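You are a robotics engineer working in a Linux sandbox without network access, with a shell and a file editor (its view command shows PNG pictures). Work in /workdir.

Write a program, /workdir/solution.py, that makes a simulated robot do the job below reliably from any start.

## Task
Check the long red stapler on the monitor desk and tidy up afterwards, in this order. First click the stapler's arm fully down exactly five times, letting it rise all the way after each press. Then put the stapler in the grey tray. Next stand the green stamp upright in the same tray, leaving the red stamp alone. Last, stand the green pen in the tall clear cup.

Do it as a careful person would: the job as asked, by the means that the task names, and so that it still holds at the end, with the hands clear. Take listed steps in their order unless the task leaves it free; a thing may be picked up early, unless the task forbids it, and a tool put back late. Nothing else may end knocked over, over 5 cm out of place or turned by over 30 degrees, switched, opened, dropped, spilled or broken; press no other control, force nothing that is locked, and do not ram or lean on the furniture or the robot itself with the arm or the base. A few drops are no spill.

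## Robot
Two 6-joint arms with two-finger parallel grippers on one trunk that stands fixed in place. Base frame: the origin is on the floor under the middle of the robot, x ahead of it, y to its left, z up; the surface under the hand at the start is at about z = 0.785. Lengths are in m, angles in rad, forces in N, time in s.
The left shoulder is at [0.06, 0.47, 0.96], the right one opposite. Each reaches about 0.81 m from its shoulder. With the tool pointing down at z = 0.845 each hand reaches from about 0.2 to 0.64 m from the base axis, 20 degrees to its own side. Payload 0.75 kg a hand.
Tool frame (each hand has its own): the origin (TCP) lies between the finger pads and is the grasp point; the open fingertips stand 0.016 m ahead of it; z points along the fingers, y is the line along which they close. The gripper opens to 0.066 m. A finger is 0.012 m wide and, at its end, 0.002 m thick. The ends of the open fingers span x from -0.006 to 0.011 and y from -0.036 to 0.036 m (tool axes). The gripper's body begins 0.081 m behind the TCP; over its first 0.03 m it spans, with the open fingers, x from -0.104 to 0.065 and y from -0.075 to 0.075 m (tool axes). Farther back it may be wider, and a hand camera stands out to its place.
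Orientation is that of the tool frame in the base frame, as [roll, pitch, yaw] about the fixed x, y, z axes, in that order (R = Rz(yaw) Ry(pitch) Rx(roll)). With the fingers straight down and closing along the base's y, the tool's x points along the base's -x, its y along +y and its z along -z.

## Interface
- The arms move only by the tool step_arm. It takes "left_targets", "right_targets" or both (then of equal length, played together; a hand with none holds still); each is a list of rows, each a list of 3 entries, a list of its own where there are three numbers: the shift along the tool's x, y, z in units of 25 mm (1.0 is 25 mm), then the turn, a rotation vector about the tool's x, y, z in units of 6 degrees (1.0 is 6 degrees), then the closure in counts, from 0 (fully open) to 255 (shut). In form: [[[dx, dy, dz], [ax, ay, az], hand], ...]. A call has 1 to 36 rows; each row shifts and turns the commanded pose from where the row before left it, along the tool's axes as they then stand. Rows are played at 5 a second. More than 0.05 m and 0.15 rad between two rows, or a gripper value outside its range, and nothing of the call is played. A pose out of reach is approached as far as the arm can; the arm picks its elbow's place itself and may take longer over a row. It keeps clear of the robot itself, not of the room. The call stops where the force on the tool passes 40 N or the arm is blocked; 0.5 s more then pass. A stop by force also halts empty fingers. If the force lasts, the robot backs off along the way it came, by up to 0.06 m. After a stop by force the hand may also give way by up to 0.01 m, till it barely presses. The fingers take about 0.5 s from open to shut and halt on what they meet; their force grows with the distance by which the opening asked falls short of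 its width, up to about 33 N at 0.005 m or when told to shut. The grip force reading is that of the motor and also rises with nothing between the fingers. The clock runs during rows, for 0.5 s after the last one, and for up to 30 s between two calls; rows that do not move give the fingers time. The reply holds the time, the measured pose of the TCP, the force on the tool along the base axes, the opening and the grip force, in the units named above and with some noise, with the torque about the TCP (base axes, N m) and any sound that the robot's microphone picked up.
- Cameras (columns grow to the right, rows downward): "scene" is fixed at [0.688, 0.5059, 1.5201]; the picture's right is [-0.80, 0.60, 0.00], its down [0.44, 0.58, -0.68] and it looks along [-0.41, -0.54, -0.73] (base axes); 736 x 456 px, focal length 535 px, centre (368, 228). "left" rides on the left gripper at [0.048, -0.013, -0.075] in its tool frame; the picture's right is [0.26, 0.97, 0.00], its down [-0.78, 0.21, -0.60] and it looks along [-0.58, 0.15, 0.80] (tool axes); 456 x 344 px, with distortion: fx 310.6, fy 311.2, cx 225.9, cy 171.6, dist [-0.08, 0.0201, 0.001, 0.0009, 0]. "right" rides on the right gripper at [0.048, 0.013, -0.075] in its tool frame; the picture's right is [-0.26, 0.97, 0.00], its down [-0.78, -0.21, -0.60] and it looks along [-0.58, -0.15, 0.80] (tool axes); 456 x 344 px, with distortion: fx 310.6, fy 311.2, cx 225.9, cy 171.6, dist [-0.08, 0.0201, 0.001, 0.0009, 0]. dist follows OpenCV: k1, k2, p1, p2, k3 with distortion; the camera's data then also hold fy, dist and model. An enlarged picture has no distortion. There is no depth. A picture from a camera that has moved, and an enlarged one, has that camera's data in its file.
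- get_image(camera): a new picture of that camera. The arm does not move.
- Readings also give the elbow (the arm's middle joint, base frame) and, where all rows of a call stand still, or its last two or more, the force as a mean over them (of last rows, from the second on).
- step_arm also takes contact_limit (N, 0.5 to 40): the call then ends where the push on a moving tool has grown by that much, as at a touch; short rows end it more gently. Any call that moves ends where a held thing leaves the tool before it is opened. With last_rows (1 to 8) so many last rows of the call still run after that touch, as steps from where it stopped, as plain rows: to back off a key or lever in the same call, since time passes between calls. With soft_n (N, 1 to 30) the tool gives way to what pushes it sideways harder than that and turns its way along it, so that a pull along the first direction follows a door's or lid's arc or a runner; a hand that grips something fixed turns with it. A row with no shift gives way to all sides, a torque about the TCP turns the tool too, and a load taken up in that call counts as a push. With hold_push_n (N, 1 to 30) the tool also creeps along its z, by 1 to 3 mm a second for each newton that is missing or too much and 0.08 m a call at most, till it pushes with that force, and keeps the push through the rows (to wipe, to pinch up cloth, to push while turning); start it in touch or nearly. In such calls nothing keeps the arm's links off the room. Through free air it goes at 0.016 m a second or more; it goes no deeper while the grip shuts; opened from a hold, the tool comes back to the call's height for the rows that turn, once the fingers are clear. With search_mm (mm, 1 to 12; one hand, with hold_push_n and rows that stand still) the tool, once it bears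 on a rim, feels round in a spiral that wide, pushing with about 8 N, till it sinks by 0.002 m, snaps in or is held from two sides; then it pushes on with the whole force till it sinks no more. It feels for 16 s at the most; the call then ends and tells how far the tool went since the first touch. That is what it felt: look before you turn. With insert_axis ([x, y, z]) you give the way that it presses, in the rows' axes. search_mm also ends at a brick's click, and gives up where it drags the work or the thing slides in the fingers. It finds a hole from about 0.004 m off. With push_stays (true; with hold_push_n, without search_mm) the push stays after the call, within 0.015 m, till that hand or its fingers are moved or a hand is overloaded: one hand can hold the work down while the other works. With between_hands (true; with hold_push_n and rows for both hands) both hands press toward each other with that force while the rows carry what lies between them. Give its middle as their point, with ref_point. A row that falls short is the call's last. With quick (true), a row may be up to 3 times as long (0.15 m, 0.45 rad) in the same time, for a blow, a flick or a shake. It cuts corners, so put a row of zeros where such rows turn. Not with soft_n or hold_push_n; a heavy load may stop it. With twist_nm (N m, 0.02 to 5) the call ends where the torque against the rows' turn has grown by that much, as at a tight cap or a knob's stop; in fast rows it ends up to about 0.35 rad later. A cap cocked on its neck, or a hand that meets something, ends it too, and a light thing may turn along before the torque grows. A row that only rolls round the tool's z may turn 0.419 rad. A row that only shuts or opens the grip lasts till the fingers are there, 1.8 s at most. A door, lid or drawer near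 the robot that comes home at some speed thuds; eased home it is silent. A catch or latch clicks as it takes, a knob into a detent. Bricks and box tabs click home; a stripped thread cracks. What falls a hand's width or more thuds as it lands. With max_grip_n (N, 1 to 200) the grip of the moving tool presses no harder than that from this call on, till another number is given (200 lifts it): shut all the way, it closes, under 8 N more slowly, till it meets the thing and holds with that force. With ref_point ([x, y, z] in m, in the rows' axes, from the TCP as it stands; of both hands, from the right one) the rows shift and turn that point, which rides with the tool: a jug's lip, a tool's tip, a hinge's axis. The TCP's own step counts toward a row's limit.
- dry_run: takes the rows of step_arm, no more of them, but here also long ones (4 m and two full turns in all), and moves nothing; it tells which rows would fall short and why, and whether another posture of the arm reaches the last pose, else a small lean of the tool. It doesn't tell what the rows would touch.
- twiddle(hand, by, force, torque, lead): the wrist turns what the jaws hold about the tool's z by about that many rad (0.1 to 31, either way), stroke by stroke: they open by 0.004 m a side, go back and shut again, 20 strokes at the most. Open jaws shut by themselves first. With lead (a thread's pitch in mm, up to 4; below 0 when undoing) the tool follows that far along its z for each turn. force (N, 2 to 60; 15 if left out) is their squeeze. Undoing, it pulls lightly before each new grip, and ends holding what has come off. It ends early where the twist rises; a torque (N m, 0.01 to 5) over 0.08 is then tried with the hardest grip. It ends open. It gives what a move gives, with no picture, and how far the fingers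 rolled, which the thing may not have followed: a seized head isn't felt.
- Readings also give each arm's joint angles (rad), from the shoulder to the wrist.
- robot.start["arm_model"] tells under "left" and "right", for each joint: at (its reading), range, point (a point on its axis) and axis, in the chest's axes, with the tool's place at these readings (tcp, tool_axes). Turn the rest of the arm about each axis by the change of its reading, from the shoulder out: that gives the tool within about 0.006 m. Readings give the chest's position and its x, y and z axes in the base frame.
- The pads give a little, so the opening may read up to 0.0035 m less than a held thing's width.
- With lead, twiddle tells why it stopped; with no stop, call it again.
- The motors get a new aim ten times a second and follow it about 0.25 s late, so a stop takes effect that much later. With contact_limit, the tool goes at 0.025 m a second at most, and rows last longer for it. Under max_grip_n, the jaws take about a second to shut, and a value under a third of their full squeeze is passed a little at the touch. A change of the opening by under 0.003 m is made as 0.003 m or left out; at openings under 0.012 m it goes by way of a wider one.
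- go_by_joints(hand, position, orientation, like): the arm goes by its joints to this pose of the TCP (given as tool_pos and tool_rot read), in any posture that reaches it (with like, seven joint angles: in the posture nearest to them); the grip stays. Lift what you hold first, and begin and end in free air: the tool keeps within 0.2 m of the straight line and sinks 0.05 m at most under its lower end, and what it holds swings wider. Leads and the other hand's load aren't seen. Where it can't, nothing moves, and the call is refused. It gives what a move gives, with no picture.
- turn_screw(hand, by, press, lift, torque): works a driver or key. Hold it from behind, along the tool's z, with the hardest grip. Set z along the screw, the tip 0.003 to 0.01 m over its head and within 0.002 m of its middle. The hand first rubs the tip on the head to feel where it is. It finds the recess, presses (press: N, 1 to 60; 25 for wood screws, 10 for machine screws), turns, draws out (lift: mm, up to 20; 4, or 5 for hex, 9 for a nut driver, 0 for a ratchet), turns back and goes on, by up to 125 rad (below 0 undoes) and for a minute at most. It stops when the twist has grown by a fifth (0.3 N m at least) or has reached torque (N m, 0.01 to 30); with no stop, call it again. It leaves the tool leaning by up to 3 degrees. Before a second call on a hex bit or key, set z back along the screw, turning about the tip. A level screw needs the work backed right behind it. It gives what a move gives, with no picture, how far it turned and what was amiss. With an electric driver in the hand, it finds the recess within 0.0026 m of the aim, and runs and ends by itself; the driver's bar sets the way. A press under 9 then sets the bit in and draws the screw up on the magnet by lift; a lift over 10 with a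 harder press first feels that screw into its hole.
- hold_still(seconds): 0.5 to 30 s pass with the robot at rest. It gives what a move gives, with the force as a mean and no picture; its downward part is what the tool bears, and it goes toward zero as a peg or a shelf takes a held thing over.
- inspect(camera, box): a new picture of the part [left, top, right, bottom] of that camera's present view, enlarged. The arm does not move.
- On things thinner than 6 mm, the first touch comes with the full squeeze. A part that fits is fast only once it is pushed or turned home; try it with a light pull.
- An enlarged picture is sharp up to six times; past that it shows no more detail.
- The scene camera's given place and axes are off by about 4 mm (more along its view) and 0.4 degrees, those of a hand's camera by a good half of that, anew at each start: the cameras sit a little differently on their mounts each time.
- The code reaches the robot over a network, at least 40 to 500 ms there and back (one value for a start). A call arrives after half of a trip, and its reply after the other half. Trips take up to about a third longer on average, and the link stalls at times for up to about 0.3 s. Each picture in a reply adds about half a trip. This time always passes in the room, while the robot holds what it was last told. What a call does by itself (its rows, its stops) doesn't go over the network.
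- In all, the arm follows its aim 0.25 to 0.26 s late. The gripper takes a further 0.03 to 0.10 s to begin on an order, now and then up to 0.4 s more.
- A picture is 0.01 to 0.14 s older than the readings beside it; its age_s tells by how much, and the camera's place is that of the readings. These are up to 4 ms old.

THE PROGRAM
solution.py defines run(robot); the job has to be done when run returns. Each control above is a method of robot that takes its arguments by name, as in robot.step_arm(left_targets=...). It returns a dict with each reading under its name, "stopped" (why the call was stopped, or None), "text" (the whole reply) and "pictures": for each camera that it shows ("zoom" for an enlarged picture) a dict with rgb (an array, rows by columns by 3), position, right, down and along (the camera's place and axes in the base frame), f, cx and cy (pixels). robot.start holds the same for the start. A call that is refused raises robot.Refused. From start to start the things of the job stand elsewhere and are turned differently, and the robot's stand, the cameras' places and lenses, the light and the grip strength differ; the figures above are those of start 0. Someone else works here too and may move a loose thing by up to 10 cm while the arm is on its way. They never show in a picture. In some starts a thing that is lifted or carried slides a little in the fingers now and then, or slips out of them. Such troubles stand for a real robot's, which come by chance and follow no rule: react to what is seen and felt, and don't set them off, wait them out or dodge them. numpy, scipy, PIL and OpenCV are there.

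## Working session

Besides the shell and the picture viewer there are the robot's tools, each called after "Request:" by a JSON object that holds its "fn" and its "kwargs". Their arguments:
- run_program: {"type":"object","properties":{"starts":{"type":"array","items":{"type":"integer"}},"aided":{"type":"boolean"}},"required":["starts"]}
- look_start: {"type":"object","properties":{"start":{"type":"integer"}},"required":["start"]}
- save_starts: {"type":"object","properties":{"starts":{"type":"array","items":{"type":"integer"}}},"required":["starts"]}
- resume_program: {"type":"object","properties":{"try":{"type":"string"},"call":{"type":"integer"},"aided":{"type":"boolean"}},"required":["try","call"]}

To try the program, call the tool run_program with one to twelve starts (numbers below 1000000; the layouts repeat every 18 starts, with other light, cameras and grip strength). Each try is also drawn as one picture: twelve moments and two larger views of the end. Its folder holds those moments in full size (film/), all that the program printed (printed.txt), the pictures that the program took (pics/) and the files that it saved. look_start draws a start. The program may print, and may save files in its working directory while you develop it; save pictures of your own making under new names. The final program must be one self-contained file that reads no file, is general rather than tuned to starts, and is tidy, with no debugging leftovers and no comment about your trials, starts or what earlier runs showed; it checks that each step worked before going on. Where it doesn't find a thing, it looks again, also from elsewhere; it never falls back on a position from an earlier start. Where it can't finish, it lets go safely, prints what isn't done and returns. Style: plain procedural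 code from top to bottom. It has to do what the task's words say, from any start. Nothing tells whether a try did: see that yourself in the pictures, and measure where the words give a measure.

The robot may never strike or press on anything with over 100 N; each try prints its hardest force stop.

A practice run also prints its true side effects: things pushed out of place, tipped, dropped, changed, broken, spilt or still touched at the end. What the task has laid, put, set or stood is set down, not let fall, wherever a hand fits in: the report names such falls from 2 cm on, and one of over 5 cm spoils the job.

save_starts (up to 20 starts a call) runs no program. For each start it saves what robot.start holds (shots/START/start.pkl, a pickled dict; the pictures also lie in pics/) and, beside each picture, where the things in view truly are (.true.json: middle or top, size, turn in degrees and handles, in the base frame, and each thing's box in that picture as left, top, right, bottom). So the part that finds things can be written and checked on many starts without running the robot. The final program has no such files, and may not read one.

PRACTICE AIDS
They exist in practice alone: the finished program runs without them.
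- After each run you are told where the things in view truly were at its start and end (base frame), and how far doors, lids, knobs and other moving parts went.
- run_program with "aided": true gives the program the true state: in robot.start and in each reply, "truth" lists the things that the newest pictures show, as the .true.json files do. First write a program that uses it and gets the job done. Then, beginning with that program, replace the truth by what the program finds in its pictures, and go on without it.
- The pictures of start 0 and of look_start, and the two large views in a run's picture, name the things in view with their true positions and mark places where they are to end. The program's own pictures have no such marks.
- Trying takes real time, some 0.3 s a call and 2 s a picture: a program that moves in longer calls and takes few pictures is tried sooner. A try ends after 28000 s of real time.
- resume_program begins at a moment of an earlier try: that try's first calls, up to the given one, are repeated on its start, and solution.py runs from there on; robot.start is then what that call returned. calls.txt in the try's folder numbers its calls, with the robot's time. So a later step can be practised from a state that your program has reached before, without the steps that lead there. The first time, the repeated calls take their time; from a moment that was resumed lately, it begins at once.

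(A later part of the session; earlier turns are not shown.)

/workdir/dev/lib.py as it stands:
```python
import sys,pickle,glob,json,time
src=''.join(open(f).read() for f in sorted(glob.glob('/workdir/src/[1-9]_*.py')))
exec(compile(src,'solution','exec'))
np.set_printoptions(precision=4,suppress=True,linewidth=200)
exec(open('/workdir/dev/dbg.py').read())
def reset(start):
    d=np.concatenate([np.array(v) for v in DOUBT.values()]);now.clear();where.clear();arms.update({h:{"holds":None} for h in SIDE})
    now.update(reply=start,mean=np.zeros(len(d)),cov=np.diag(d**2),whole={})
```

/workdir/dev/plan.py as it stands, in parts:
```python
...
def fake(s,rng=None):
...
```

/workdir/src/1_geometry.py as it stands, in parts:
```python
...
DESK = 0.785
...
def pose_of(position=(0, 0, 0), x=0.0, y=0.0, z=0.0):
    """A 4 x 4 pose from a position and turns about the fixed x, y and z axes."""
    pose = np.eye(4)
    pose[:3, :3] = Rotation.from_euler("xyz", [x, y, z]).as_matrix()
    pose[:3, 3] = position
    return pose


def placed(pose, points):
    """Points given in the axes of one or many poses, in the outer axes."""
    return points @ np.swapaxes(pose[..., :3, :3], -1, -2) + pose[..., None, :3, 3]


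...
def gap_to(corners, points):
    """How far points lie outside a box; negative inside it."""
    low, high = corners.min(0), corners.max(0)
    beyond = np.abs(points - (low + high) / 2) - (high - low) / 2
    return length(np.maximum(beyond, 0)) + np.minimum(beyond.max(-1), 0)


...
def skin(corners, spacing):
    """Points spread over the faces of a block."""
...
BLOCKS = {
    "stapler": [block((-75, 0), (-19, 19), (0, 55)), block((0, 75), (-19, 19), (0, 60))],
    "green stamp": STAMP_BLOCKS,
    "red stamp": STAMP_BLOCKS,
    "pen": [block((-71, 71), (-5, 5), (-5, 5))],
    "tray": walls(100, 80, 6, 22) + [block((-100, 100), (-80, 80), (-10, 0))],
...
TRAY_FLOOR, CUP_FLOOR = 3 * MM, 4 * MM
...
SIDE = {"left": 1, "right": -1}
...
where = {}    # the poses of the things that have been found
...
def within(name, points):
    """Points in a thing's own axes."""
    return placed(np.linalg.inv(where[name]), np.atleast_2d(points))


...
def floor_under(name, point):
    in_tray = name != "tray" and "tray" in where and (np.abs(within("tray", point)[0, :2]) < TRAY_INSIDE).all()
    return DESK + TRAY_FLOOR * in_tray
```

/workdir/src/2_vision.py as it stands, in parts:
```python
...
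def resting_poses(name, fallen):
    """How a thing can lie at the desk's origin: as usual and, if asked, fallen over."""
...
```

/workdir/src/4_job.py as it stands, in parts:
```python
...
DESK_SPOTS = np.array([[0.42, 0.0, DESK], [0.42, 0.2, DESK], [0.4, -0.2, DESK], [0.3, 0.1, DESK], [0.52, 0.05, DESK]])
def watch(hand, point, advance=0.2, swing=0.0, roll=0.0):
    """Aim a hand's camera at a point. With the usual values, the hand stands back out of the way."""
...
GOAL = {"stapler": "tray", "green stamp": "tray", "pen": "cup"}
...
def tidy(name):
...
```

View /tmp/a.png

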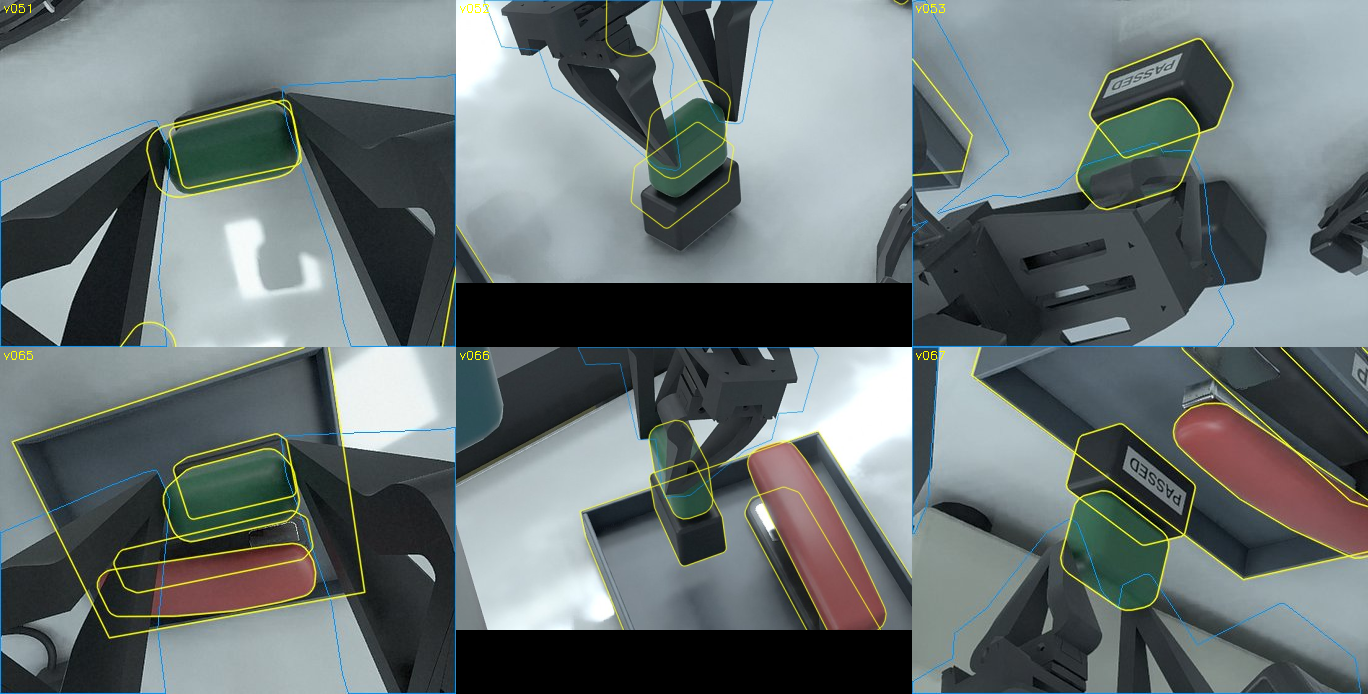

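Request:
{"fn": "run_program", "kwargs": {"starts": [14,16,18,19,20,21,22,23,24,25,26,29], "aided": true}}

```text
start 14: the program ran to its end; ended at 408 s after 281 calls; force stops 0; side effects: none; picture: runs/011_start14/film.png
truly, at the start (base frame, m): stapler arm middle [0.488, -0.045, 0.826], turned to -0.0 degrees (shut 0.0, open 9.0); stapler middle [0.487, -0.045, 0.801], turned -5.0 degrees; scrap tray top [0.428, -0.201, 0.788], turned 165.0 degrees; passed stamp middle [0.61, 0.03, 0.82], turned -90.0 degrees; pen middle [0.326, 0.099, 0.79], turned -89.0 degrees; tall sample cup middle [0.489, 0.235, 0.828], turned 0.0 degrees; scrap tray middle [0.428, -0.201, 0.796], turned 165.0 degrees; reject stamp middle [0.58, 0.3, 0.82], turned -90.0 degrees; computer power button middle [0.677, 0.235, 0.914], slid to -0.0 (shut 0.0, open 0.004)
truly, at the end (base frame, m): stapler arm middle [0.439, -0.17, 0.829], turned to -0.0 degrees (shut 0.0, open 9.0); stapler middle [0.438, -0.17, 0.804], turned -14.0 degrees; scrap tray top [0.428, -0.201, 0.788], turned 166.0 degrees; passed stamp middle [0.456, -0.254, 0.823], turned 165.0 degrees; pen middle [0.49, 0.245, 0.86], turned 77.0 degrees; tall sample cup middle [0.489, 0.235, 0.828], turned 0.0 degrees; reject stamp middle [0.58, 0.3, 0.82], turned -90.0 degrees; scrap tray middle [0.428, -0.201, 0.796], turned 166.0 degrees; computer power button middle [0.677, 0.235, 0.914], slid to -0.0 (shut 0.0, open 0.004)
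truly, parts that move: stapler arm turns from 0 (shut) to 9 (open) degrees: -0 at the start, -0 to 9 on the way, -0 at the end; computer power button slides from 0 (shut) to 4 (open) mm: -0 at the start, -0 to -0 on the way, -0 at the end; die plug knob slides from 0 (shut) to 35 (open) mm: 0 at the start, 0 to 0 on the way, 0 at the end; melt flow tester start button slides from 0 (shut) to 4 (open) mm: -0 at the start, -0 to -0 on the way, -0 at the end; melt flow bench drawer slides from 0 (shut) to 410 (open) mm: 0 at the start, 0 to 0 on the way, 0 at the end; right desk outlet switch turns from 0 (shut) to 24 (open) degrees: 24 at the start, 24 to 24 on the way, 24 at the end
All done.

start 16: the program ran to its end; ended at 413 s after 272 calls; force stops 0; side effects: none; picture: runs/011_start16/film.png
truly, at the start (base frame, m): stapler arm middle [0.471, 0.011, 0.826], turned to -0.0 degrees (shut 0.0, open 9.0); stapler middle [0.471, 0.01, 0.801], turned 106.0 degrees; scrap tray top [0.406, -0.214, 0.788], turned -144.0 degrees; passed stamp middle [0.61, 0.03, 0.82], turned -90.0 degrees; pen middle [0.43, 0.172, 0.79], turned -70.0 degrees; tall sample cup middle [0.527, 0.286, 0.828], turned 169.0 degrees; scrap tray middle [0.406, -0.214, 0.796], turned -144.0 degrees
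truly, at the end (base frame, m): stapler arm middle [0.431, -0.249, 0.829], turned to -0.0 degrees (shut 0.0, open 9.0); stapler middle [0.432, -0.249, 0.804], turned -144.0 degrees; scrap tray top [0.406, -0.214, 0.788], turned -144.0 degrees; passed stamp middle [0.42, -0.166, 0.823], turned 155.0 degrees; pen middle [0.521, 0.295, 0.86], turned 108.0 degrees; tall sample cup middle [0.527, 0.286, 0.828], turned 169.0 degrees; scrap tray middle [0.406, -0.214, 0.796], turned -144.0 degrees; reject stamp middle [0.58, 0.3, 0.82], turned -90.0 degrees; computer power button middle [0.677, 0.235, 0.914], slid to -0.0 (shut 0.0, open 0.004)
truly, parts that move: stapler arm turns from 0 (shut) to 9 (open) degrees: -0 at the start, -0 to 9 on the way, -0 at the end; die plug knob slides from 0 (shut) to 35 (open) mm: 0 at the start, 0 to 0 on the way, 0 at the end; computer power button slides from 0 (shut) to 4 (open) mm: -0 at the start, -0 to -0 on the way, -0 at the end; melt flow tester start button slides from 0 (shut) to 4 (open) mm: -0 at the start, -0 to -0 on the way, -0 at the end; melt flow tester heat button slides from 0 (shut) to 4 (open) mm: -0 at the start, -0 to -0 on the way, -0 at the end; melt flow tester purge button slides from 0 (shut) to 4 (open) mm: -0 at the start, -0 to -0 on the way, -0 at the end; melt flow bench drawer slides from 0 (shut) to 410 (open) mm: 0 at the start, 0 to 0 on the way, 0 at the end; melt flow tester cut button slides from 0 (shut) to 4 (open) mm: -0 at the start, -0 to -0 on the way, -0 at the end
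Trouble: the stapler's arm was not felt on its stop.
All done.

start 18: the program ran to its end; ended at 356 s after 239 calls; force stops 0; side effects: none; picture: runs/011_start18/film.png
truly, at the start (base frame, m): stapler arm middle [0.43, 0.045, 0.826], turned to -0.0 degrees (shut 0.0, open 9.0); stapler middle [0.431, 0.045, 0.801], turned -166.0 degrees; scrap tray top [0.316, -0.136, 0.788], turned 102.0 degrees; passed stamp middle [0.56, 0.03, 0.82], turned -90.0 degrees; pen middle [0.431, 0.227, 0.79], turned -89.0 degrees; tall sample cup middle [0.383, 0.149, 0.828], turned -108.0 degrees; scrap tray middle [0.316, -0.136, 0.796], turned 102.0 degrees; computer power button middle [0.627, 0.235, 0.914], slid to -0.0 (shut 0.0, open 0.004); reject stamp middle [0.53, 0.3, 0.82], turned -90.0 degrees; tied cable bundle middle [0.676, 0.116, 0.799], turned -78.0 degrees; computer monitor middle [0.735, 0.535, 1.062], turned -90.0 degrees
truly, at the end (base frame, m): stapler arm middle [0.358, -0.128, 0.829], turned to -0.0 degrees (shut 0.0, open 9.0); stapler middle [0.358, -0.127, 0.804], turned -78.0 degrees; scrap tray top [0.316, -0.136, 0.788], turned 102.0 degrees; passed stamp middle [0.296, -0.181, 0.823], turned -138.0 degrees; pen middle [0.373, 0.15, 0.859], turned -10.0 degrees; tall sample cup middle [0.383, 0.149, 0.828], turned -108.0 degrees; scrap tray middle [0.316, -0.136, 0.796], turned 102.0 degrees; reject stamp middle [0.53, 0.3, 0.82], turned -90.0 degrees; computer power button middle [0.627, 0.235, 0.914], slid to -0.0 (shut 0.0, open 0.004)
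truly, parts that move: stapler arm turns from 0 (shut) to 9 (open) degrees: -0 at the start, -0 to 9 on the way, -0 at the end; computer power button slides from 0 (shut) to 4 (open) mm: -0 at the start, -0 to -0 on the way, -0 at the end; die plug knob slides from 0 (shut) to 35 (open) mm: 0 at the start, 0 to 0 on the way, 0 at the end; melt flow tester start button slides from 0 (shut) to 4 (open) mm: -0 at the start, -0 to -0 on the way, -0 at the end; melt flow tester heat button slides from 0 (shut) to 4 (open) mm: -0 at the start, -0 to -0 on the way, -0 at the end; right desk outlet switch turns from 0 (shut) to 24 (open) degrees: 24 at the start, 24 to 24 on the way, 24 at the end; strand knock-off pin slides from 0 (shut) to 25 (open) mm: 0 at the start, 0 to 0 on the way, 0 at the end
All done.

start 19: the program ran to its end; ended at 495 s after 285 calls; force stops 0; side effects: none; picture: runs/011_start19/film.png
truly, at the start (base frame, m): stapler arm middle [0.474, 0.143, 0.826], turned to -0.0 degrees (shut 0.0, open 9.0); stapler middle [0.474, 0.144, 0.801], turned -107.0 degrees; scrap tray top [0.359, -0.178, 0.788], turned -41.0 degrees; passed stamp middle [0.56, 0.03, 0.82], turned -90.0 degrees; pen middle [0.308, 0.183, 0.79], turned -131.0 degrees; tall sample cup middle [0.419, 0.267, 0.828], turned 56.0 degrees; scrap tray middle [0.359, -0.178, 0.796], turned -41.0 degrees; computer power button middle [0.627, 0.235, 0.914], slid to -0.0 (shut 0.0, open 0.004); reject stamp middle [0.53, 0.3, 0.82], turned -90.0 degrees
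truly, at the end (base frame, m): stapler arm middle [0.385, -0.144, 0.829], turned to -0.0 degrees (shut 0.0, open 9.0); stapler middle [0.387, -0.145, 0.804], turned 140.0 degrees; scrap tray top [0.359, -0.178, 0.788], turned -41.0 degrees; passed stamp middle [0.295, -0.162, 0.823], turned -130.0 degrees; pen middle [0.412, 0.275, 0.86], turned 112.0 degrees; tall sample cup middle [0.419, 0.267, 0.828], turned 56.0 degrees; reject stamp middle [0.53, 0.3, 0.82], turned -90.0 degrees; scrap tray middle [0.359, -0.178, 0.796], turned -41.0 degrees; computer power button middle [0.627, 0.235, 0.914], slid to -0.0 (shut 0.0, open 0.004); computer monitor middle [0.735, 0.535, 1.062], turned -90.0 degrees
truly, parts that move: stapler arm turns from 0 (shut) to 9 (open) degrees: -0 at the start, -0 to 9 on the way, -0 at the end; computer power button slides from 0 (shut) to 4 (open) mm: -0 at the start, -0 to -0 on the way, -0 at the end; die plug knob slides from 0 (shut) to 35 (open) mm: 0 at the start, 0 to 0 on the way, 0 at the end; melt flow tester start button slides from 0 (shut) to 4 (open) mm: -0 at the start, -0 to -0 on the way, -0 at the end; right desk outlet switch turns from 0 (shut) to 24 (open) degrees: 24 at the start, 24 to 24 on the way, 24 at the end; strand knock-off pin slides from 0 (shut) to 25 (open) mm: 0 at the start, 0 to 0 on the way, 0 at the end
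All done.

start 20: the program ran to its end; ended at 349 s after 245 calls; force stops 0; side effects: none; picture: runs/011_start20/film.png
truly, at the start (base frame, m): stapler arm middle [0.404, -0.024, 0.826], turned to -0.0 degrees (shut 0.0, open 9.0); stapler middle [0.405, -0.024, 0.801], turned -176.0 degrees; scrap tray top [0.449, -0.26, 0.788], turned 112.0 degrees; passed stamp middle [0.56, -0.02, 0.82], turned -90.0 degrees; pen middle [0.388, 0.238, 0.79], turned 89.0 degrees; tall sample cup middle [0.433, 0.061, 0.828], turned -90.0 degrees; computer power button middle [0.627, 0.185, 0.914], slid to -0.0 (shut 0.0, open 0.004); reject stamp middle [0.53, 0.25, 0.82], turned -90.0 degrees; scrap tray middle [0.449, -0.26, 0.796], turned 112.0 degrees; die plug knob middle [0.513, -0.544, 1.052], slid to 0.0 (shut 0.0, open 0.035); tied cable bundle middle [0.676, 0.066, 0.799], turned -78.0 degrees
truly, at the end (base frame, m): stapler arm middle [0.482, -0.247, 0.829], turned to -0.0 degrees (shut 0.0, open 9.0); stapler middle [0.483, -0.248, 0.804], turned 112.0 degrees; scrap tray top [0.45, -0.26, 0.788], turned 112.0 degrees; passed stamp middle [0.407, -0.234, 0.823], turned -67.0 degrees; pen middle [0.424, 0.057, 0.859], turned -162.0 degrees; tall sample cup middle [0.433, 0.061, 0.828], turned -90.0 degrees; scrap tray middle [0.45, -0.26, 0.796], turned 112.0 degrees; reject stamp middle [0.53, 0.25, 0.82], turned -90.0 degrees; die plug knob middle [0.513, -0.544, 1.052], slid to 0.0 (shut 0.0, open 0.035)
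truly, parts that move: stapler arm turns from 0 (shut) to 9 (open) degrees: -0 at the start, -0 to 9 on the way, -0 at the end; computer power button slides from 0 (shut) to 4 (open) mm: -0 at the start, -0 to -0 on the way, -0 at the end; die plug knob slides from 0 (shut) to 35 (open) mm: 0 at the start, 0 to 0 on the way, 0 at the end; melt flow tester start button slides from 0 (shut) to 4 (open) mm: -0 at the start, -0 to -0 on the way, -0 at the end; right desk outlet switch turns from 0 (shut) to 24 (open) degrees: 24 at the start, 24 to 24 on the way, 24 at the end
All done.

start 21: the program ran to its end; ended at 360 s after 248 calls; force stops 0; side effects: none; picture: runs/011_start21/film.png
truly, at the start (base frame, m): stapler arm middle [0.275, -0.014, 0.826], turned to -0.0 degrees (shut 0.0, open 9.0); stapler middle [0.274, -0.014, 0.801], turned 16.0 degrees; scrap tray top [0.409, -0.203, 0.788], turned 164.0 degrees; passed stamp middle [0.51, -0.02, 0.82], turned -90.0 degrees; pen middle [0.278, 0.172, 0.79], turned -6.0 degrees; tall sample cup middle [0.395, 0.068, 0.828], turned 114.0 degrees; scrap tray middle [0.409, -0.203, 0.796], turned 164.0 degrees; computer power button middle [0.577, 0.185, 0.914], slid to -0.0 (shut 0.0, open 0.004); reject stamp middle [0.48, 0.25, 0.82], turned -90.0 degrees; power adapter middle [0.615, -0.095, 0.801], turned -98.0 degrees; adapter cord middle [0.667, -0.254, 0.789]; tied cable bundle middle [0.626, 0.066, 0.799], turned -78.0 degrees
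truly, at the end (base frame, m): stapler arm middle [0.42, -0.171, 0.829], turned to -0.0 degrees (shut 0.0, open 9.0); stapler middle [0.419, -0.17, 0.804], turned -16.0 degrees; scrap tray top [0.409, -0.203, 0.788], turned 164.0 degrees; passed stamp middle [0.359, -0.235, 0.823], turned 164.0 degrees; pen middle [0.385, 0.067, 0.859], turned 166.0 degrees; tall sample cup middle [0.395, 0.068, 0.828], turned 114.0 degrees; scrap tray middle [0.409, -0.203, 0.796], turned 164.0 degrees; reject stamp middle [0.48, 0.25, 0.82], turned -90.0 degrees; computer power button middle [0.577, 0.185, 0.914], slid to -0.0 (shut 0.0, open 0.004)
truly, parts that move: stapler arm turns from 0 (shut) to 9 (open) degrees: -0 at the start, -0 to 9 on the way, -0 at the end; computer power button slides from 0 (shut) to 4 (open) mm: -0 at the start, -0 to -0 on the way, -0 at the end; right desk outlet switch turns from 0 (shut) to 24 (open) degrees: 24 at the start, 24 to 24 on the way, 24 at the end
All done.

start 22: the program ran to its end; ended at 358 s after 241 calls; force stops 0; side effects: none; picture: runs/011_start22/film.png
truly, at the start (base frame, m): stapler arm middle [0.4, 0.002, 0.826], turned to -0.0 degrees (shut 0.0, open 9.0); stapler middle [0.4, 0.003, 0.801], turned -100.0 degrees; scrap tray top [0.369, -0.236, 0.788], turned 64.0 degrees; passed stamp middle [0.56, -0.02, 0.82], turned -90.0 degrees; pen middle [0.376, 0.213, 0.79], turned 136.0 degrees; tall sample cup middle [0.474, 0.042, 0.828], turned 76.0 degrees; scrap tray middle [0.369, -0.236, 0.796], turned 64.0 degrees; computer power button middle [0.627, 0.185, 0.914], slid to -0.0 (shut 0.0, open 0.004); reject stamp middle [0.53, 0.25, 0.82], turned -90.0 degrees; power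 adapter middle [0.665, -0.095, 0.801], turned -98.0 degrees; adapter cord middle [0.717, -0.254, 0.789]
truly, at the end (base frame, m): stapler arm middle [0.409, -0.253, 0.829], turned to -0.0 degrees (shut 0.0, open 9.0); stapler middle [0.408, -0.254, 0.804], turned 65.0 degrees; scrap tray top [0.369, -0.236, 0.788], turned 64.0 degrees; passed stamp middle [0.368, -0.169, 0.823], turned 154.0 degrees; pen middle [0.482, 0.045, 0.859], turned 33.0 degrees; tall sample cup middle [0.474, 0.042, 0.828], turned 76.0 degrees; scrap tray middle [0.369, -0.236, 0.796], turned 64.0 degrees; reject stamp middle [0.53, 0.25, 0.82], turned -90.0 degrees; computer power button middle [0.627, 0.185, 0.914], slid to -0.0 (shut 0.0, open 0.004)
truly, parts that move: stapler arm turns from 0 (shut) to 9 (open) degrees: -0 at the start, -0 to 9 on the way, -0 at the end; computer power button slides from 0 (shut) to 4 (open) mm: -0 at the start, -0 to -0 on the way, -0 at the end; melt flow tester start button slides from 0 (shut) to 4 (open) mm: -0 at the start, -0 to -0 on the way, -0 at the end; melt flow tester heat button slides from 0 (shut) to 4 (open) mm: -0 at the start, -0 to -0 on the way, -0 at the end; melt flow tester purge button slides from 0 (shut) to 4 (open) mm: -0 at the start, -0 to -0 on the way, -0 at the end; melt flow tester cut button slides from 0 (shut) to 4 (open) mm: -0 at the start, -0 to -0 on the way, -0 at the end; melt flow bench drawer slides from 0 (shut) to 410 (open) mm: 0 at the start, 0 to 0 on the way, 0 at the end; right desk outlet switch turns from 0 (shut) to 24 (open) degrees: 24 at the start, 24 to 24 on the way, 24 at the end
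All done.

start 23: the program ran to its end; ended at 393 s after 229 calls; force stops 0; side effects: none; picture: runs/011_start23/film.png
truly, at the start (base frame, m): stapler arm middle [0.322, 0.008, 0.826], turned to -0.0 degrees (shut 0.0, open 9.0); stapler middle [0.321, 0.009, 0.801], turned -21.0 degrees; scrap tray top [0.32, -0.19, 0.788], turned 58.0 degrees; passed stamp middle [0.51, -0.02, 0.82], turned -90.0 degrees; pen middle [0.277, 0.222, 0.79], turned 3.0 degrees; tall sample cup middle [0.367, 0.106, 0.828], turned 85.0 degrees; scrap tray middle [0.32, -0.19, 0.796], turned 58.0 degrees; computer power button middle [0.577, 0.185, 0.914], slid to -0.0 (shut 0.0, open 0.004); reject stamp middle [0.48, 0.25, 0.82], turned -90.0 degrees; die plug knob middle [0.463, -0.544, 1.052], slid to 0.0 (shut 0.0, open 0.035); power adapter middle [0.615, -0.095, 0.801], turned -98.0 degrees
truly, at the end (base frame, m): stapler arm middle [0.356, -0.214, 0.829], turned to -0.0 degrees (shut 0.0, open 9.0); stapler middle [0.357, -0.212, 0.804], turned -122.0 degrees; scrap tray top [0.32, -0.19, 0.788], turned 58.0 degrees; passed stamp middle [0.316, -0.142, 0.823], turned -152.0 degrees; pen middle [0.376, 0.11, 0.86], turned 32.0 degrees; tall sample cup middle [0.367, 0.106, 0.828], turned 85.0 degrees; scrap tray middle [0.32, -0.19, 0.796], turned 58.0 degrees; reject stamp middle [0.48, 0.25, 0.82], turned -90.0 degrees; computer power button middle [0.577, 0.185, 0.914], slid to -0.0 (shut 0.0, open 0.004); die plug knob middle [0.463, -0.544, 1.052], slid to 0.0 (shut 0.0, open 0.035)
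truly, parts that move: stapler arm turns from 0 (shut) to 9 (open) degrees: -0 at the start, -0 to 9 on the way, -0 at the end; computer power button slides from 0 (shut) to 4 (open) mm: -0 at the start, -0 to -0 on the way, -0 at the end; die plug knob slides from 0 (shut) to 35 (open) mm: 0 at the start, 0 to 0 on the way, 0 at the end; melt flow tester start button slides from 0 (shut) to 4 (open) mm: -0 at the start, -0 to -0 on the way, -0 at the end; right desk outlet switch turns from 0 (shut) to 24 (open) degrees: 24 at the start, 24 to 24 on the way, 24 at the end
All done.

start 24: the program ran to its end; ended at 365 s after 252 calls; force stops 0; side effects: none; picture: runs/011_start24/film.png
truly, at the start (base frame, m): stapler arm middle [0.457, -0.044, 0.826], turned to -0.0 degrees (shut 0.0, open 9.0); stapler middle [0.456, -0.044, 0.801], turned -8.0 degrees; scrap tray top [0.353, -0.228, 0.788], turned -164.0 degrees; passed stamp middle [0.56, -0.02, 0.82], turned -90.0 degrees; pen middle [0.311, 0.209, 0.79], turned -138.0 degrees; tall sample cup middle [0.414, 0.172, 0.828], turned -29.0 degrees; scrap tray middle [0.353, -0.228, 0.796], turned -164.0 degrees; reject stamp middle [0.53, 0.25, 0.82], turned -90.0 degrees; computer power button middle [0.627, 0.185, 0.914], slid to -0.0 (shut 0.0, open 0.004)
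truly, at the end (base frame, m): stapler arm middle [0.361, -0.261, 0.829], turned to -0.0 degrees (shut 0.0, open 9.0); stapler middle [0.362, -0.26, 0.804], turned -163.0 degrees; passed stamp middle [0.384, -0.187, 0.823], turned -164.0 degrees; pen middle [0.407, 0.164, 0.86], turned -141.0 degrees; tall sample cup middle [0.414, 0.172, 0.828], turned -29.0 degrees; scrap tray middle [0.353, -0.228, 0.796], turned -164.0 degrees; reject stamp middle [0.53, 0.25, 0.82], turned -90.0 degrees; computer power button middle [0.627, 0.185, 0.914], slid to -0.0 (shut 0.0, open 0.004)
truly, parts that move: stapler arm turns from 0 (shut) to 9 (open) degrees: -0 at the start, -0 to 9 on the way, -0 at the end; computer power button slides from 0 (shut) to 4 (open) mm: -0 at the start, -0 to -0 on the way, -0 at the end; die plug knob slides from 0 (shut) to 35 (open) mm: 0 at the start, 0 to 0 on the way, 0 at the end; melt flow tester start button slides from 0 (shut) to 4 (open) mm: -0 at the start, -0 to -0 on the way, -0 at the end; melt flow tester heat button slides from 0 (shut) to 4 (open) mm: -0 at the start, -0 to -0 on the way, -0 at the end; melt flow tester purge button slides from 0 (shut) to 4 (open) mm: -0 at the start, -0 to -0 on the way, -0 at the end; melt flow tester cut button slides from 0 (shut) to 4 (open) mm: -0 at the start, -0 to -0 on the way, -0 at the end; right desk outlet switch turns from 0 (shut) to 24 (open) degrees: 24 at the start, 24 to 24 on the way, 24 at the end
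All done.

start 25: the program ran to its end; ended at 393 s after 266 calls; force stops 0; side effects: none; picture: runs/011_start25/film.png
truly, at the start (base frame, m): stapler arm middle [0.379, 0.089, 0.826], turned to -0.0 degrees (shut 0.0, open 9.0); stapler middle [0.379, 0.088, 0.801], turned 89.0 degrees; scrap tray top [0.399, -0.188, 0.788], turned 26.0 degrees; passed stamp middle [0.56, 0.03, 0.82], turned -90.0 degrees; pen middle [0.36, 0.227, 0.79], turned -18.0 degrees; tall sample cup middle [0.447, 0.152, 0.828], turned 103.0 degrees; reject stamp middle [0.53, 0.3, 0.82], turned -90.0 degrees; computer power button middle [0.627, 0.235, 0.914], slid to -0.0 (shut 0.0, open 0.004); scrap tray middle [0.399, -0.188, 0.796], turned 26.0 degrees; tied cable bundle middle [0.676, 0.116, 0.799], turned -78.0 degrees
truly, at the end (base frame, m): stapler arm middle [0.417, -0.228, 0.829], turned to -0.0 degrees (shut 0.0, open 9.0); stapler middle [0.418, -0.227, 0.804], turned -154.0 degrees; scrap tray top [0.397, -0.189, 0.788], turned 26.0 degrees; passed stamp middle [0.414, -0.133, 0.823], turned -153.0 degrees; pen middle [0.444, 0.143, 0.859], turned -124.0 degrees; tall sample cup middle [0.447, 0.152, 0.828], turned 103.0 degrees; scrap tray middle [0.397, -0.189, 0.796], turned 26.0 degrees; reject stamp middle [0.53, 0.3, 0.82], turned -90.0 degrees; computer power button middle [0.627, 0.235, 0.914], slid to -0.0 (shut 0.0, open 0.004)
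truly, parts that move: stapler arm turns from 0 (shut) to 9 (open) degrees: -0 at the start, -0 to 9 on the way, -0 at the end; computer power button slides from 0 (shut) to 4 (open) mm: -0 at the start, -0 to -0 on the way, -0 at the end; die plug knob slides from 0 (shut) to 35 (open) mm: 0 at the start, 0 to 0 on the way, 0 at the end; melt flow tester start button slides from 0 (shut) to 4 (open) mm: -0 at the start, -0 to -0 on the way, -0 at the end; right desk outlet switch turns from 0 (shut) to 24 (open) degrees: 24 at the start, 24 to 24 on the way, 24 at the end; strand knock-off pin slides from 0 (shut) to 25 (open) mm: 0 at the start, 0 to 0 on the way, 0 at the end
Trouble: the pen is not where it was.
All done.

start 26: the program ran to its end; ended at 419 s after 274 calls; force stops 0; side effects: none; picture: runs/011_start26/film.png
truly, at the start (base frame, m): stapler arm middle [0.382, -0.002, 0.826], turned to -0.0 degrees (shut 0.0, open 9.0); stapler middle [0.381, -0.001, 0.801], turned -42.0 degrees; scrap tray top [0.377, -0.225, 0.788], turned 101.0 degrees; passed stamp middle [0.56, -0.02, 0.82], turned -90.0 degrees; pen middle [0.274, 0.152, 0.79], turned 54.0 degrees; tall sample cup middle [0.434, 0.198, 0.828], turned 90.0 degrees; scrap tray middle [0.377, -0.225, 0.796], turned 101.0 degrees; computer power button middle [0.627, 0.185, 0.914], slid to -0.0 (shut 0.0, open 0.004); reject stamp middle [0.53, 0.25, 0.82], turned -90.0 degrees; power adapter middle [0.665, -0.095, 0.801], turned -98.0 degrees
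truly, at the end (base frame, m): stapler arm middle [0.411, -0.22, 0.829], turned to -0.0 degrees (shut 0.0, open 9.0); stapler middle [0.411, -0.221, 0.804], turned 101.0 degrees; passed stamp middle [0.342, -0.194, 0.823], turned -80.0 degrees; pen middle [0.441, 0.206, 0.859], turned -128.0 degrees; tall sample cup middle [0.434, 0.198, 0.828], turned 90.0 degrees; scrap tray middle [0.377, -0.228, 0.796], turned 100.0 degrees; reject stamp middle [0.53, 0.25, 0.82], turned -90.0 degrees; computer power button middle [0.627, 0.185, 0.914], slid to -0.0 (shut 0.0, open 0.004); computer monitor middle [0.735, 0.485, 1.062], turned -90.0 degrees
truly, parts that move: stapler arm turns from 0 (shut) to 9 (open) degrees: -0 at the start, -0 to 9 on the way, -0 at the end; computer power button slides from 0 (shut) to 4 (open) mm: -0 at the start, -0 to -0 on the way, -0 at the end; melt flow tester start button slides from 0 (shut) to 4 (open) mm: -0 at the start, -0 to -0 on the way, -0 at the end; melt flow tester heat button slides from 0 (shut) to 4 (open) mm: -0 at the start, -0 to -0 on the way, -0 at the end; melt flow tester purge button slides from 0 (shut) to 4 (open) mm: -0 at the start, -0 to -0 on the way, -0 at the end; melt flow bench drawer slides from 0 (shut) to 410 (open) mm: 0 at the start, 0 to 0 on the way, 0 at the end; right desk outlet switch turns from 0 (shut) to 24 (open) degrees: 24 at the start, 24 to 24 on the way, 24 at the end
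Trouble: the tray is not where it was.
Trouble: the pen is not where it was.
All done.

start 29: the program ran to its end; ended at 343 s after 237 calls; force stops 0; side effects: none; picture: runs/011_start29/film.png
truly, at the start (base frame, m): stapler arm middle [0.404, -0.028, 0.826], turned to -0.0 degrees (shut 0.0, open 9.0); stapler middle [0.403, -0.028, 0.801], turned 12.0 degrees; scrap tray top [0.326, -0.183, 0.788], turned 2.0 degrees; passed stamp middle [0.51, -0.02, 0.82], turned -90.0 degrees; pen middle [0.218, 0.132, 0.79], turned -78.0 degrees; tall sample cup middle [0.35, 0.23, 0.828], turned -16.0 degrees; scrap tray middle [0.326, -0.183, 0.796], turned 2.0 degrees; computer power button middle [0.577, 0.185, 0.914], slid to -0.0 (shut 0.0, open 0.004); reject stamp middle [0.48, 0.25, 0.82], turned -90.0 degrees; power adapter middle [0.615, -0.095, 0.801], turned -98.0 degrees; die plug knob middle [0.463, -0.544, 1.052], slid to 0.0 (shut 0.0, open 0.035); adapter cord middle [0.667, -0.254, 0.789]; tied cable bundle middle [0.626, 0.066, 0.799], turned -78.0 degrees
truly, at the end (base frame, m): stapler arm middle [0.327, -0.151, 0.829], turned to -0.0 degrees (shut 0.0, open 9.0); stapler middle [0.326, -0.151, 0.804], turned 3.0 degrees; passed stamp middle [0.35, -0.228, 0.823], turned -178.0 degrees; pen middle [0.346, 0.22, 0.859], turned -115.0 degrees; tall sample cup middle [0.35, 0.23, 0.828], turned -16.0 degrees; reject stamp middle [0.48, 0.25, 0.82], turned -90.0 degrees; scrap tray middle [0.326, -0.184, 0.796], turned 2.0 degrees; computer power button middle [0.577, 0.185, 0.914], slid to -0.0 (shut 0.0, open 0.004); computer monitor middle [0.685, 0.485, 1.062], turned -90.0 degrees
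truly, parts that move: stapler arm turns from 0 (shut) to 9 (open) degrees: -0 at the start, -0 to 9 on the way, -0 at the end; computer power button slides from 0 (shut) to 4 (open) mm: -0 at the start, -0 to -0 on the way, -0 at the end; die plug knob slides from 0 (shut) to 35 (open) mm: 0 at the start, 0 to 0 on the way, 0 at the end; melt flow tester start button slides from 0 (shut) to 4 (open) mm: -0 at the start, -0 to -0 on the way, -0 at the end; right desk outlet switch turns from 0 (shut) to 24 (open) degrees: 24 at the start, 24 to 24 on the way, 24 at the end
All done.
```

```bash
cd /workdir; python3 dev/sumlog.py 011 | cut -c1-400; grep -n "not felt" -B14 -A12 runs/011_start16/log.txt | cut -c1-170
```

```text
14 press r q3=1.1 F27 w slid0/0 | apler r t-30/-0 q3=1.1 F24 w34.9 slid1/1 | stamp l t60/-150 RELAY q3=1.3 F22 w23.5 slid6/2 | stamp r t10/-0 q3=1.2 F17 w23.1 slid2/1 | pen l t-10/-0 @36.7 q3=1.2 F17 w8.4 slid3/1  405.3 c281 END 
16 press r q3=1.1 F9 w slid0/0 | !! press the stapler's arm was not felt on its sto q3=1.1 F28 w slid0/0 | apler r t-30/-10 q3=0.9 F30 w35.5 slid3/6 | stamp r t60/150 q3=1.1 F30 w23.1 slid1/2 | pen l t0/-0 @43.2 q3=1.3 F21 w8.2 slid3/1  410.9 c272 END 
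18 press l q3=1. F26 w slid0/0 | apler r t30/-0 q3=1. F21 w33.0 slid1/1 | stamp l t50/90 q3=1.2 F25 w47.0 slid3/1 | pen l t10/-0 @-30.3 q3=1.8 F14 w10.9 slid3/1  353.6 c239 END 
19 press l q3=1.1 F23 w slid0/0 | apler l t20/180 RELAY q3=1.3 F21 w33.0 slid1/1 | apler r t0/180 q3=0.9 F22 w31.6 slid4/1 | stamp l t50/-90 q3=1.1 F26 w47.0 slid1/1 | pen l t10/180 @30.3 q3=1.8 F12 w8.4 slid2/1  490.1 c285 END 
20 press r q3=1.1 F24 w slid0/0 | apler r t-30/180 q3=1.4 F23 w35.4 slid2/1 | stamp r t-50/90 q3=1.1 F30 w47.0 slid3/2 | pen l t10/180 @30.3 q3=2. F17 w8.5 slid1/0  348.0 c245 END 
21 press r q3=1.4 F20 w slid0/0 | apler r t0/180 q3=1.3 F16 w32.8 slid3/1 | stamp r t-30/-90 q3=0.9 F24 w47.0 slid2/1 | pen l t10/180 @30.3 q3=1.7 F17 w8.5 slid4/1  357.6 c248 END 
22 press l q3=1.2 F21 w slid0/0 | apler r t-20/180 q3=1.3 F20 w33.4 slid2/1 | stamp r t60/-30 q3=1.6 F16 w23.2 slid7/2 | pen l t10/180 @30.3 q3=2.1 F19 w8.5 slid2/3  356.1 c241 END 
23 press l q3=1.2 F24 w slid0/0 | apler r t-10/-0 q3=1. F24 w32.8 slid1/2 | stamp r t-40/-90 q3=1.1 F23 w47.2 slid2/1 | pen l t10/180 @30.3 q3=1.9 F13 w8.6 slid4/4  388.3 c229 END 
24 press r q3=1. F28 w slid0/0 | apler r t-20/-0 q3=1. F21 w33.2 slid2/2 | stamp r t-50/-90 q3=1.1 F24 w47.0 slid3/2 | pen l t10/180 @30.3 q3=2. F18 w8.4 slid2/2  363.1 c252 END 
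25 press l q3=1.1 F23 w slid0/0 | apler r t-30/-0 q3=1.1 F26 w34.7 slid11/1 | stamp l t40/90 q3=1. F32 w47.0 slid1/1 | pen l t10/-0 @41.7 | !! pick_up the pen is not where it was q3=1.9 F10 w slid0/0 | pen l t10/-0 @41.7 q3=1.7 F15 w8.2 slid1/1  390.9 c266 END 
26 press l q3=1.1 F26 w slid0/0 | apler r t-10/180 q3=0.7 F17 w32.7 slid2/0 | !! set_down the tray is not where it was q3=0.7 F13 w slid13/18 | stamp r t50/-90 q3=1. F31 w47.1 slid1/1 | pen l t10/180 @30.3 | !! pick_up the pen is not where it was q3=2. F10 w slid0/0 | pen l t20/-0 @-32.2 q3=1.5 F17 w11.3 slid3/1  415.8 c274 END 
29 press r q3=1.1 F22 w slid0/0 | apler r t10/180 q3=1.2 F20 w32.9>33.5 slid12/18 | stamp r t-30/90 q3=1. F20 w47.1 slid4/2 | pen l t-20/-0 @38.2 q3=1.4 F16 w8.4 slid3/4  341.3 c237 END 
37-  51.2 c30  travel l [ 244.1  262.9 1125.5] miss [ 0.5  0.5 -0.2] 0.3deg q [-0.9 -0.6  1.9  0.   1.3 -0. ] w65.9
38-  56.8 c31  travel r [486.3 -29.7 911.7] miss [ 0.1 -0.2  2.6] 0.7deg q [ 0.8  0.7  1.1  0.   0.9 -0. ] w65.9
39-  56.8 c32  see v017 right f292 sta+100/58 gre+100/130
40-  56.8 c33  see v018 scene f1801 sta+100/50 gre+95/100 tra?69/25 pen+118/30
41-  56.8 c33  look stapler True moved [ 0.3 -0.1  0. ] [-0.  0.  0.] at [474.5   8.9 785. ] err [-0.1 -0.1]
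42-  62.7 c36  reach r [486.6 -29.8 873.7] miss [-0.3  0.3  0.2] 0.3deg F [4.4 3.3 5.7] w0.0
43-  62.7 c37  see v019 left f771 sta+100/119 gre+100/130 tra+100/27 pen+125/32
44-  62.7 c37  look stapler True moved [-0.7 -0.1 -0.1] [-0.   0.   0.1] at [473.8   8.7 784.9] err [-0.2  0.1]
45-  62.7 c37 press right touch z 861.6
46-  64.6 c38    z 861.1 [486.5 -30.1] aim-read -7.7 [3.9 2.7 6.5]
47-  64.6 c38  reach r [486.  -29.9 861.6] miss [-0.5  0.2  0.6] 0.3deg F [3.9 2.7 6.5] w0.0
48-  66.6 c39    z 840.7 [487.5 -34.5] aim-read -7.4 [2.8 5.2 6.8]
49-  66.6 c39  reach r [487.1 -33.8 840.8] miss [-0.5  0.8  0.1] 0.4deg F [2.8 5.2 6.8] w0.0
50-  67.8 c40    z 837.8 [487.1 -34.9] aim-read -8.5 [4.5 4.2 6. ]
51:  67.8 c40 !! press the stapler's arm was not felt on its stop
52-  67.8 c40 == back_off
53-  71.1 c41    z 864.1 [469.6 -55.1] aim-read 17.1 [16.2 16.5 -5.6]
54-  72.9 c42    z 880.2 [470.2 -52.7] aim-read 22.0 [ 7.3  8.1 -5.6]
55-  72.9 c42  reach r [472.4 -50.4 883. ] miss [2.2 2.3 2.8] 0.7deg F [ 7.3  8.1 -5.6] w0.0
56-  78.2 c43    z 1121.9 [ 223.  -257.7] aim-read 7.2 [ 3.2  1.5 -8.7]
57-  78.2 c43  travel r [ 225.5 -253.9 1117.8] miss [ 2.4  3.8 -4. ] 1.5deg q [ 0.9 -0.5  1.9 -0.   1.4  0. ] w0.0
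58-  80.4 c44    z 1122.2 [ 222.9 -257.9] aim-read 6.9 [-2.5 -3.5 -6.9]
59-  80.4 c44 == click_stapler
60-  80.4 c44 == find stapler
61-  80.4 c45  see v020 scene f1801 sta-0/130 gre+86/100 tra?81/25 pen+118/60
62-  80.4 c46  see v021 left f770 sta-0/130 gre+100/130 tra+96/36 pen+125/32
63-  80.4 c47  see v022 right f825 sta-0/130 gre+100/130 tra?100/12 pen+112/61 red+100/74 cup+89/59
```

```bash
cd /workdir && grep -n "tray is not" -B22 -A32 runs/011_start26/log.txt | cut -c1-170
```

```text
111- 128.0 c75  see v030 left f696 sta+100/130 gre+100/130 tra+100/33
112- 128.0 c75  look stapler True moved [-0.2  0.2 -0. ] [ 0.  0. -0.] at [384.8  -3.2 784.8] err [-0.6  0.8]
113- 135.5 c79  reach r [387.7  -5.6 850.5] miss [-0.7  0.6  0.9] 0.4deg F [10.1 13.9  1.8] w66.0
114- 135.5 c80  see v031 right f292 sta+100/56 tra?90/16
115- 135.5 c80  look stapler True moved [0. 0. 0.] [0. 0. 0.] at [384.8  -3.2 784.8] err [-0.6  0.8]
116- 140.9 c83  reach r [384.9  -3.1 828.8] miss [ 0.  -0.5  0.6] 0.2deg F [ -8.7 -11.2   0.2] w66.0
117- 144.9 c86  fingers r 0 ->32.7 23.0
118- 149.2 c88  reach r [385.1  -2.6 853.2] miss [0.1 1.2 5.7] 0.9deg F [ -2.1  -1.  -10.1] w32.7
119- 149.2 c88 == set_down stapler
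120- 149.2 c91  see v032 right f292 sta+93/42 tra?100/11
121- 149.2 c91  see v033 scene f1651 tra+95/33 pen+125/60 cup+100/72
122- 149.2 c91  see v034 left f680 sta+100/44 gre+100/125 tra?100/23
123- 149.2 c91  look stapler True moved [ 1.1  0.7 -1.3] [-0.   0.3 -0.1] TCP in thing [-0.4  0.1 41.9] held
124- 152.2 c92  travel l [ 177.4  214.9 1132.6] miss [ 0.9  1.1 -1.1] 0.7deg q [-1.2 -0.6  2.   0.   1.2 -0. ] w65.8
125- 152.2 c92 == find tray
126- 152.2 c93  see v035 scene f1145 gre+100/66 tra+92/100
127- 152.2 c93  look tray True moved [ 0.2  0.1 -0. ] [ 0. -0. -0.] at [ 380.4 -225.8  784.8] err [ 1.1 -0.5]
128- 173.6 c98  travel r [ 413.8 -218.8  864.7] miss [0.2 0.5 2.2] 0.5deg q [ 0.7  0.5  1.6 -0.2  1.2 -1. ] w33.6
129- 173.6 c99  see v036 scene f1145 sta+91/34 gre+100/66 tra?48/69
130- 173.6 c100  see v037 left f652 sta+100/47 tra?63/84
131- 173.6 c101  see v038 right f292 sta+96/41 tra?71/11
132- 173.6 c101  look tray False moved [ 0.1 -0.3  0. ] [0. 0. 0.] at [ 380.5 -226.1  784.8] err [0.7 1.6]
133: 173.6 c101 !! set_down the tray is not where it was
134- 173.6 c101 == back_off
135- 176.8 c102  reach r [ 413.8 -219.1  882.3] miss [1.3 0.2 2.1] 0.3deg F [ -0.6  -0.1 -11.8] w33.6
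136- 176.8 c102 == tidy stapler
137- 176.8 c102 == set_down stapler
138- 176.8 c105  see v039 right f292 sta+96/38 tra?75/6
139- 176.8 c105  see v040 scene f1586 sta+100/36 tra-42/67
140- 176.8 c105  see v041 left f978 sta+100/47 tra+73/47
141- 176.8 c105  see v042 right f292 sta+100/41 tra?75/6
142- 176.8 c105  see v043 scene f1586 sta+100/36 tra-42/67
143- 176.8 c105  see v044 left f978 sta+100/47 tra+73/47
144- 176.8 c105  look stapler True moved [12.   0.5  4.4] [-0.7 17.9  0.1] TCP in thing [ 1.2  0.1 46.1] held
145- 176.8 c105  travel l [ 177.4  214.9 1132.6] miss [ 1.8 -0.  -0.8] 0.7deg q [-1.2 -0.6  2.   0.   1.2 -0. ] w65.8
146- 176.8 c105 == find tray
147- 176.8 c106  see v045 scene f1145 sta+100/34 gre+100/66 tra?48/69
148- 176.8 c107  see v046 left f648 sta+100/45 tra+67/84
149- 176.8 c107  look tray True moved [ 0.  -0.2  0. ] [0. 0. 0.] at [ 380.5 -226.4  784.8] err [0.8 1.4]
150- 181.8 c108  travel r [ 414.2 -221.   868.9] miss [ 0.3  1.3 -0.7] 0.4deg q [ 0.6  0.4  1.7  0.2  1.  -1.3] w33.6
151- 181.8 c109  see v047 scene f1145 sta+100/50 gre+100/66 tra-38/70
152- 181.8 c110  see v048 left f648 sta+100/55 tra+70/83
153- 181.8 c110  look tray True moved [ 0.1 -0.4  0. ] [0. 0. 0.] at [ 380.6 -226.8  784.8] err [0.8 1.3]
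154- 181.8 c113  see v049 right f292 sta+96/41 cup?100/42
155- 181.8 c113  see v050 scene f1607 sta+100/53 tra?59/69
156- 181.8 c113  see v051 left f984 sta+100/58 tra+67/52
157- 181.8 c113  look stapler True moved [-0.3  0.3  0.5] [ 0.  -0.1 -0.1] TCP in thing [ 1.5  0.5 46.6] held
158- 185.2 c114  reach r [ 414.7 -221.9  869.4] miss [-0.1  0.3  0.9] 0.2deg F [-10.3  -8.3  -0.3] w33.6
159- 191.2 c118  reach r [ 414.7 -221.9  844.4] miss [ 0.1  0.1 -1. ] 0.2deg F [  1.1   1.2 -11.9] w33.6
160- 191.2 c119  see v052 scene f1142 sta+100/52 gre+100/66 tra?48/66
161- 191.2 c120  see v053 left f648 sta+100/52 tra+72/84
162- 191.2 c120  look tray True moved [ 0.1 -0.4  0. ] [0. 0. 0.] at [ 380.7 -227.5  784.8] err [0.8 0.9]
163- 191.2 c123  see v054 right f292 sta+100/41 tra?60/8 cup?100/27
164- 191.2 c123  see v055 scene f1646 sta+97/53 tra+79/66
165- 191.2 c123  see v056 left f997 sta+100/58 tra+76/64
```

```bash
cd /workdir && cat > dev/t30.py <<'E'
# offline: planning for fallen things
import warnings;warnings.simplefilter('ignore')
from plan import *
rng=np.random.default_rng(int(sys.argv[1]));name=sys.argv[2]
for s in range(int(sys.argv[1])%2,18,2):
    rb=fake(s);print(s,end=' ');t=time.time()
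    try:
        for h in SIDE:watch(h,DESK_SPOTS[0])
        where['stapler']=where['tray']@pose_of([0,.04*rng.choice([-1,1]),TRAY_FLOOR])
        if name=='pen':where['green stamp']=where['tray']@pose_of([0,-within('tray',where['stapler'][:3,3])[0,1],TRAY_FLOOR])
        a,b=where[name][:3,3],where[GOAL[name]][:3,3]
        while 1:
            p=a+(b-a)*rng.random()+np.r_[rng.normal(0,.03,2),0];p[2]=floor_under(name,p)
            rp=resting_poses(name,True);k=min(len(rp)-1,1+(rng.random()<.2))
            T=pose_of(p,z=rng.random()*6.28)@rp[k];pts=placed(T,np.concatenate([skin(c,.005) for c in BLOCKS[name]]))
            if min(gap_to(c,within(o,pts)).min() for o in where if o!=name for c in BLOCKS[o])>0.001:break
        where[name]=T;print('rest',k,'tray'*int(p[2]>DESK),np.round(p[:2],2),end=' ')
        tidy(name)
    except RuntimeError as e:print('!!!',e,end=' ')
    print(rb.calls,rb.rows,'%.0fs'%(time.time()-t))
E
(python3 dev/t30.py 0 "green stamp" > /tmp/p1.txt 2>&1 &  python3 dev/t30.py 1 "green stamp" > /tmp/p2.txt 2>&1; wait); cat /tmp/p1.txt /tmp/p2.txt; (python3 dev/t30.py 0 "pen" > /tmp/p1.txt 2>&1 &  python3 dev/t30.py 1 "pen" > /tmp/p2.txt 2>&1; wait); cat /tmp/p1.txt /tmp/p2.txt
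```

```text
0 rest 1  [ 0.51 -0.01] !!! no hand can take the green stamp 2 32 1s
2 rest 1  [ 0.49 -0.03] !!! no hand can take the green stamp 2 32 0s
4 rest 2  [ 0.47 -0.11] !!! no hand can take the green stamp 2 32 1s
6 rest 1  [ 0.55 -0.04] !!! no hand can take the green stamp 2 32 1s
8 rest 1  [ 0.51 -0.1 ] !!! no hand can take the green stamp 2 31 1s
10 rest 1  [ 0.58 -0.02] !!! no hand can take the green stamp 2 30 1s
12 rest 1  [ 0.5  -0.07] !!! no hand can take the green stamp 2 30 1s
14 rest 2  [ 0.59 -0.02] stamp r tilt -40 turn 180   q3 1.2 | 25 256 7s
16 rest 1  [ 0.52 -0.09] !!! no hand can take the green stamp 2 31 1s
1 rest 1  [ 0.52 -0.02] !!! no hand can take the green stamp 2 32 1s
3 rest 1  [ 0.52 -0.04] !!! no hand can take the green stamp 2 33 1s
5 rest 2  [ 0.46 -0.06] !!! no hand can take the green stamp 2 30 1s
7 rest 1  [ 0.49 -0.07] !!! no hand can take the green stamp 2 31 1s
9 rest 1  [ 0.54 -0.1 ] !!! no hand can take the green stamp 2 32 1s
11 rest 1  [ 0.47 -0.05] !!! no hand can take the green stamp 2 31 1s
13 rest 1  [ 0.41 -0.12] !!! no hand can take the green stamp 2 30 1s
15 rest 1  [ 0.5  -0.15] !!! no hand can take the green stamp 2 31 1s
17 rest 1  [ 0.55 -0.04] !!! no hand can take the green stamp 2 31 1s
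0 rest 0  [0.44 0.21] pen l tilt -10 turn -0 @37  q3 1.2 | 24 236 2s
2 rest 0  [0.32 0.23] pen l tilt 10 turn 180 @30  q3 2.1 | 25 239 4s
4 rest 0  [0.44 0.15] pen l tilt 0 turn -0 @43  q3 1.4 | 26 237 3s
6 rest 0  [0.39 0.21] pen l tilt 20 turn -0 @-40  q3 2.1 | 26 235 4s
8 rest 0  [0.47 0.16] pen l tilt 40 turn 180 @45  q3 1.5 | 26 238 5s
10 rest 0  [0.43 0.12] pen l tilt 10 turn 180 @30  q3 1.3 | 26 261 4s
12 rest 0  [0.29 0.11] pen l tilt 10 turn 180 @30  q3 1.8 | 26 236 4s
14 rest 0  [0.37 0.19] pen l tilt 10 turn 180 @30  q3 2.1 | 26 247 5s
16 rest 0  [0.53 0.18] pen l tilt 20 turn 180 @40  q3 1.7 | 25 238 4s
1 rest 0  [0.42 0.22] pen l tilt -10 turn 180 @-45  q3 1.3 | 26 240 4s
3 rest 0  [0.32 0.11] pen l tilt 10 turn 180 @30  q3 1.9 | 27 260 6s
5 rest 0  [0.29 0.17] pen l tilt 10 turn 180 @30  q3 2.2 | 25 229 3s
7 rest 0  [0.43 0.11] pen l tilt 20 turn 180 @32  q3 1.5 | 27 266 5s
9 rest 0  [0.38 0.27] pen l tilt 10 turn 180 @30  q3 1.8 | 27 251 4s
11 rest 0  [0.32 0.21] pen l tilt 10 turn 180 @38  q3 2.3 | 26 235 5s
13 rest 0  [0.37 0.17] pen l tilt -10 turn -0 @37  q3 1.4 | 25 239 3s
15 rest 0  [0.3  0.21] pen l tilt 10 turn 180 @30  q3 2.3 | 26 252 5s
17 rest 0  [0.3  0.01] pen l tilt 10 turn 180 @30  q3 1.6 | 26 235 4s
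```

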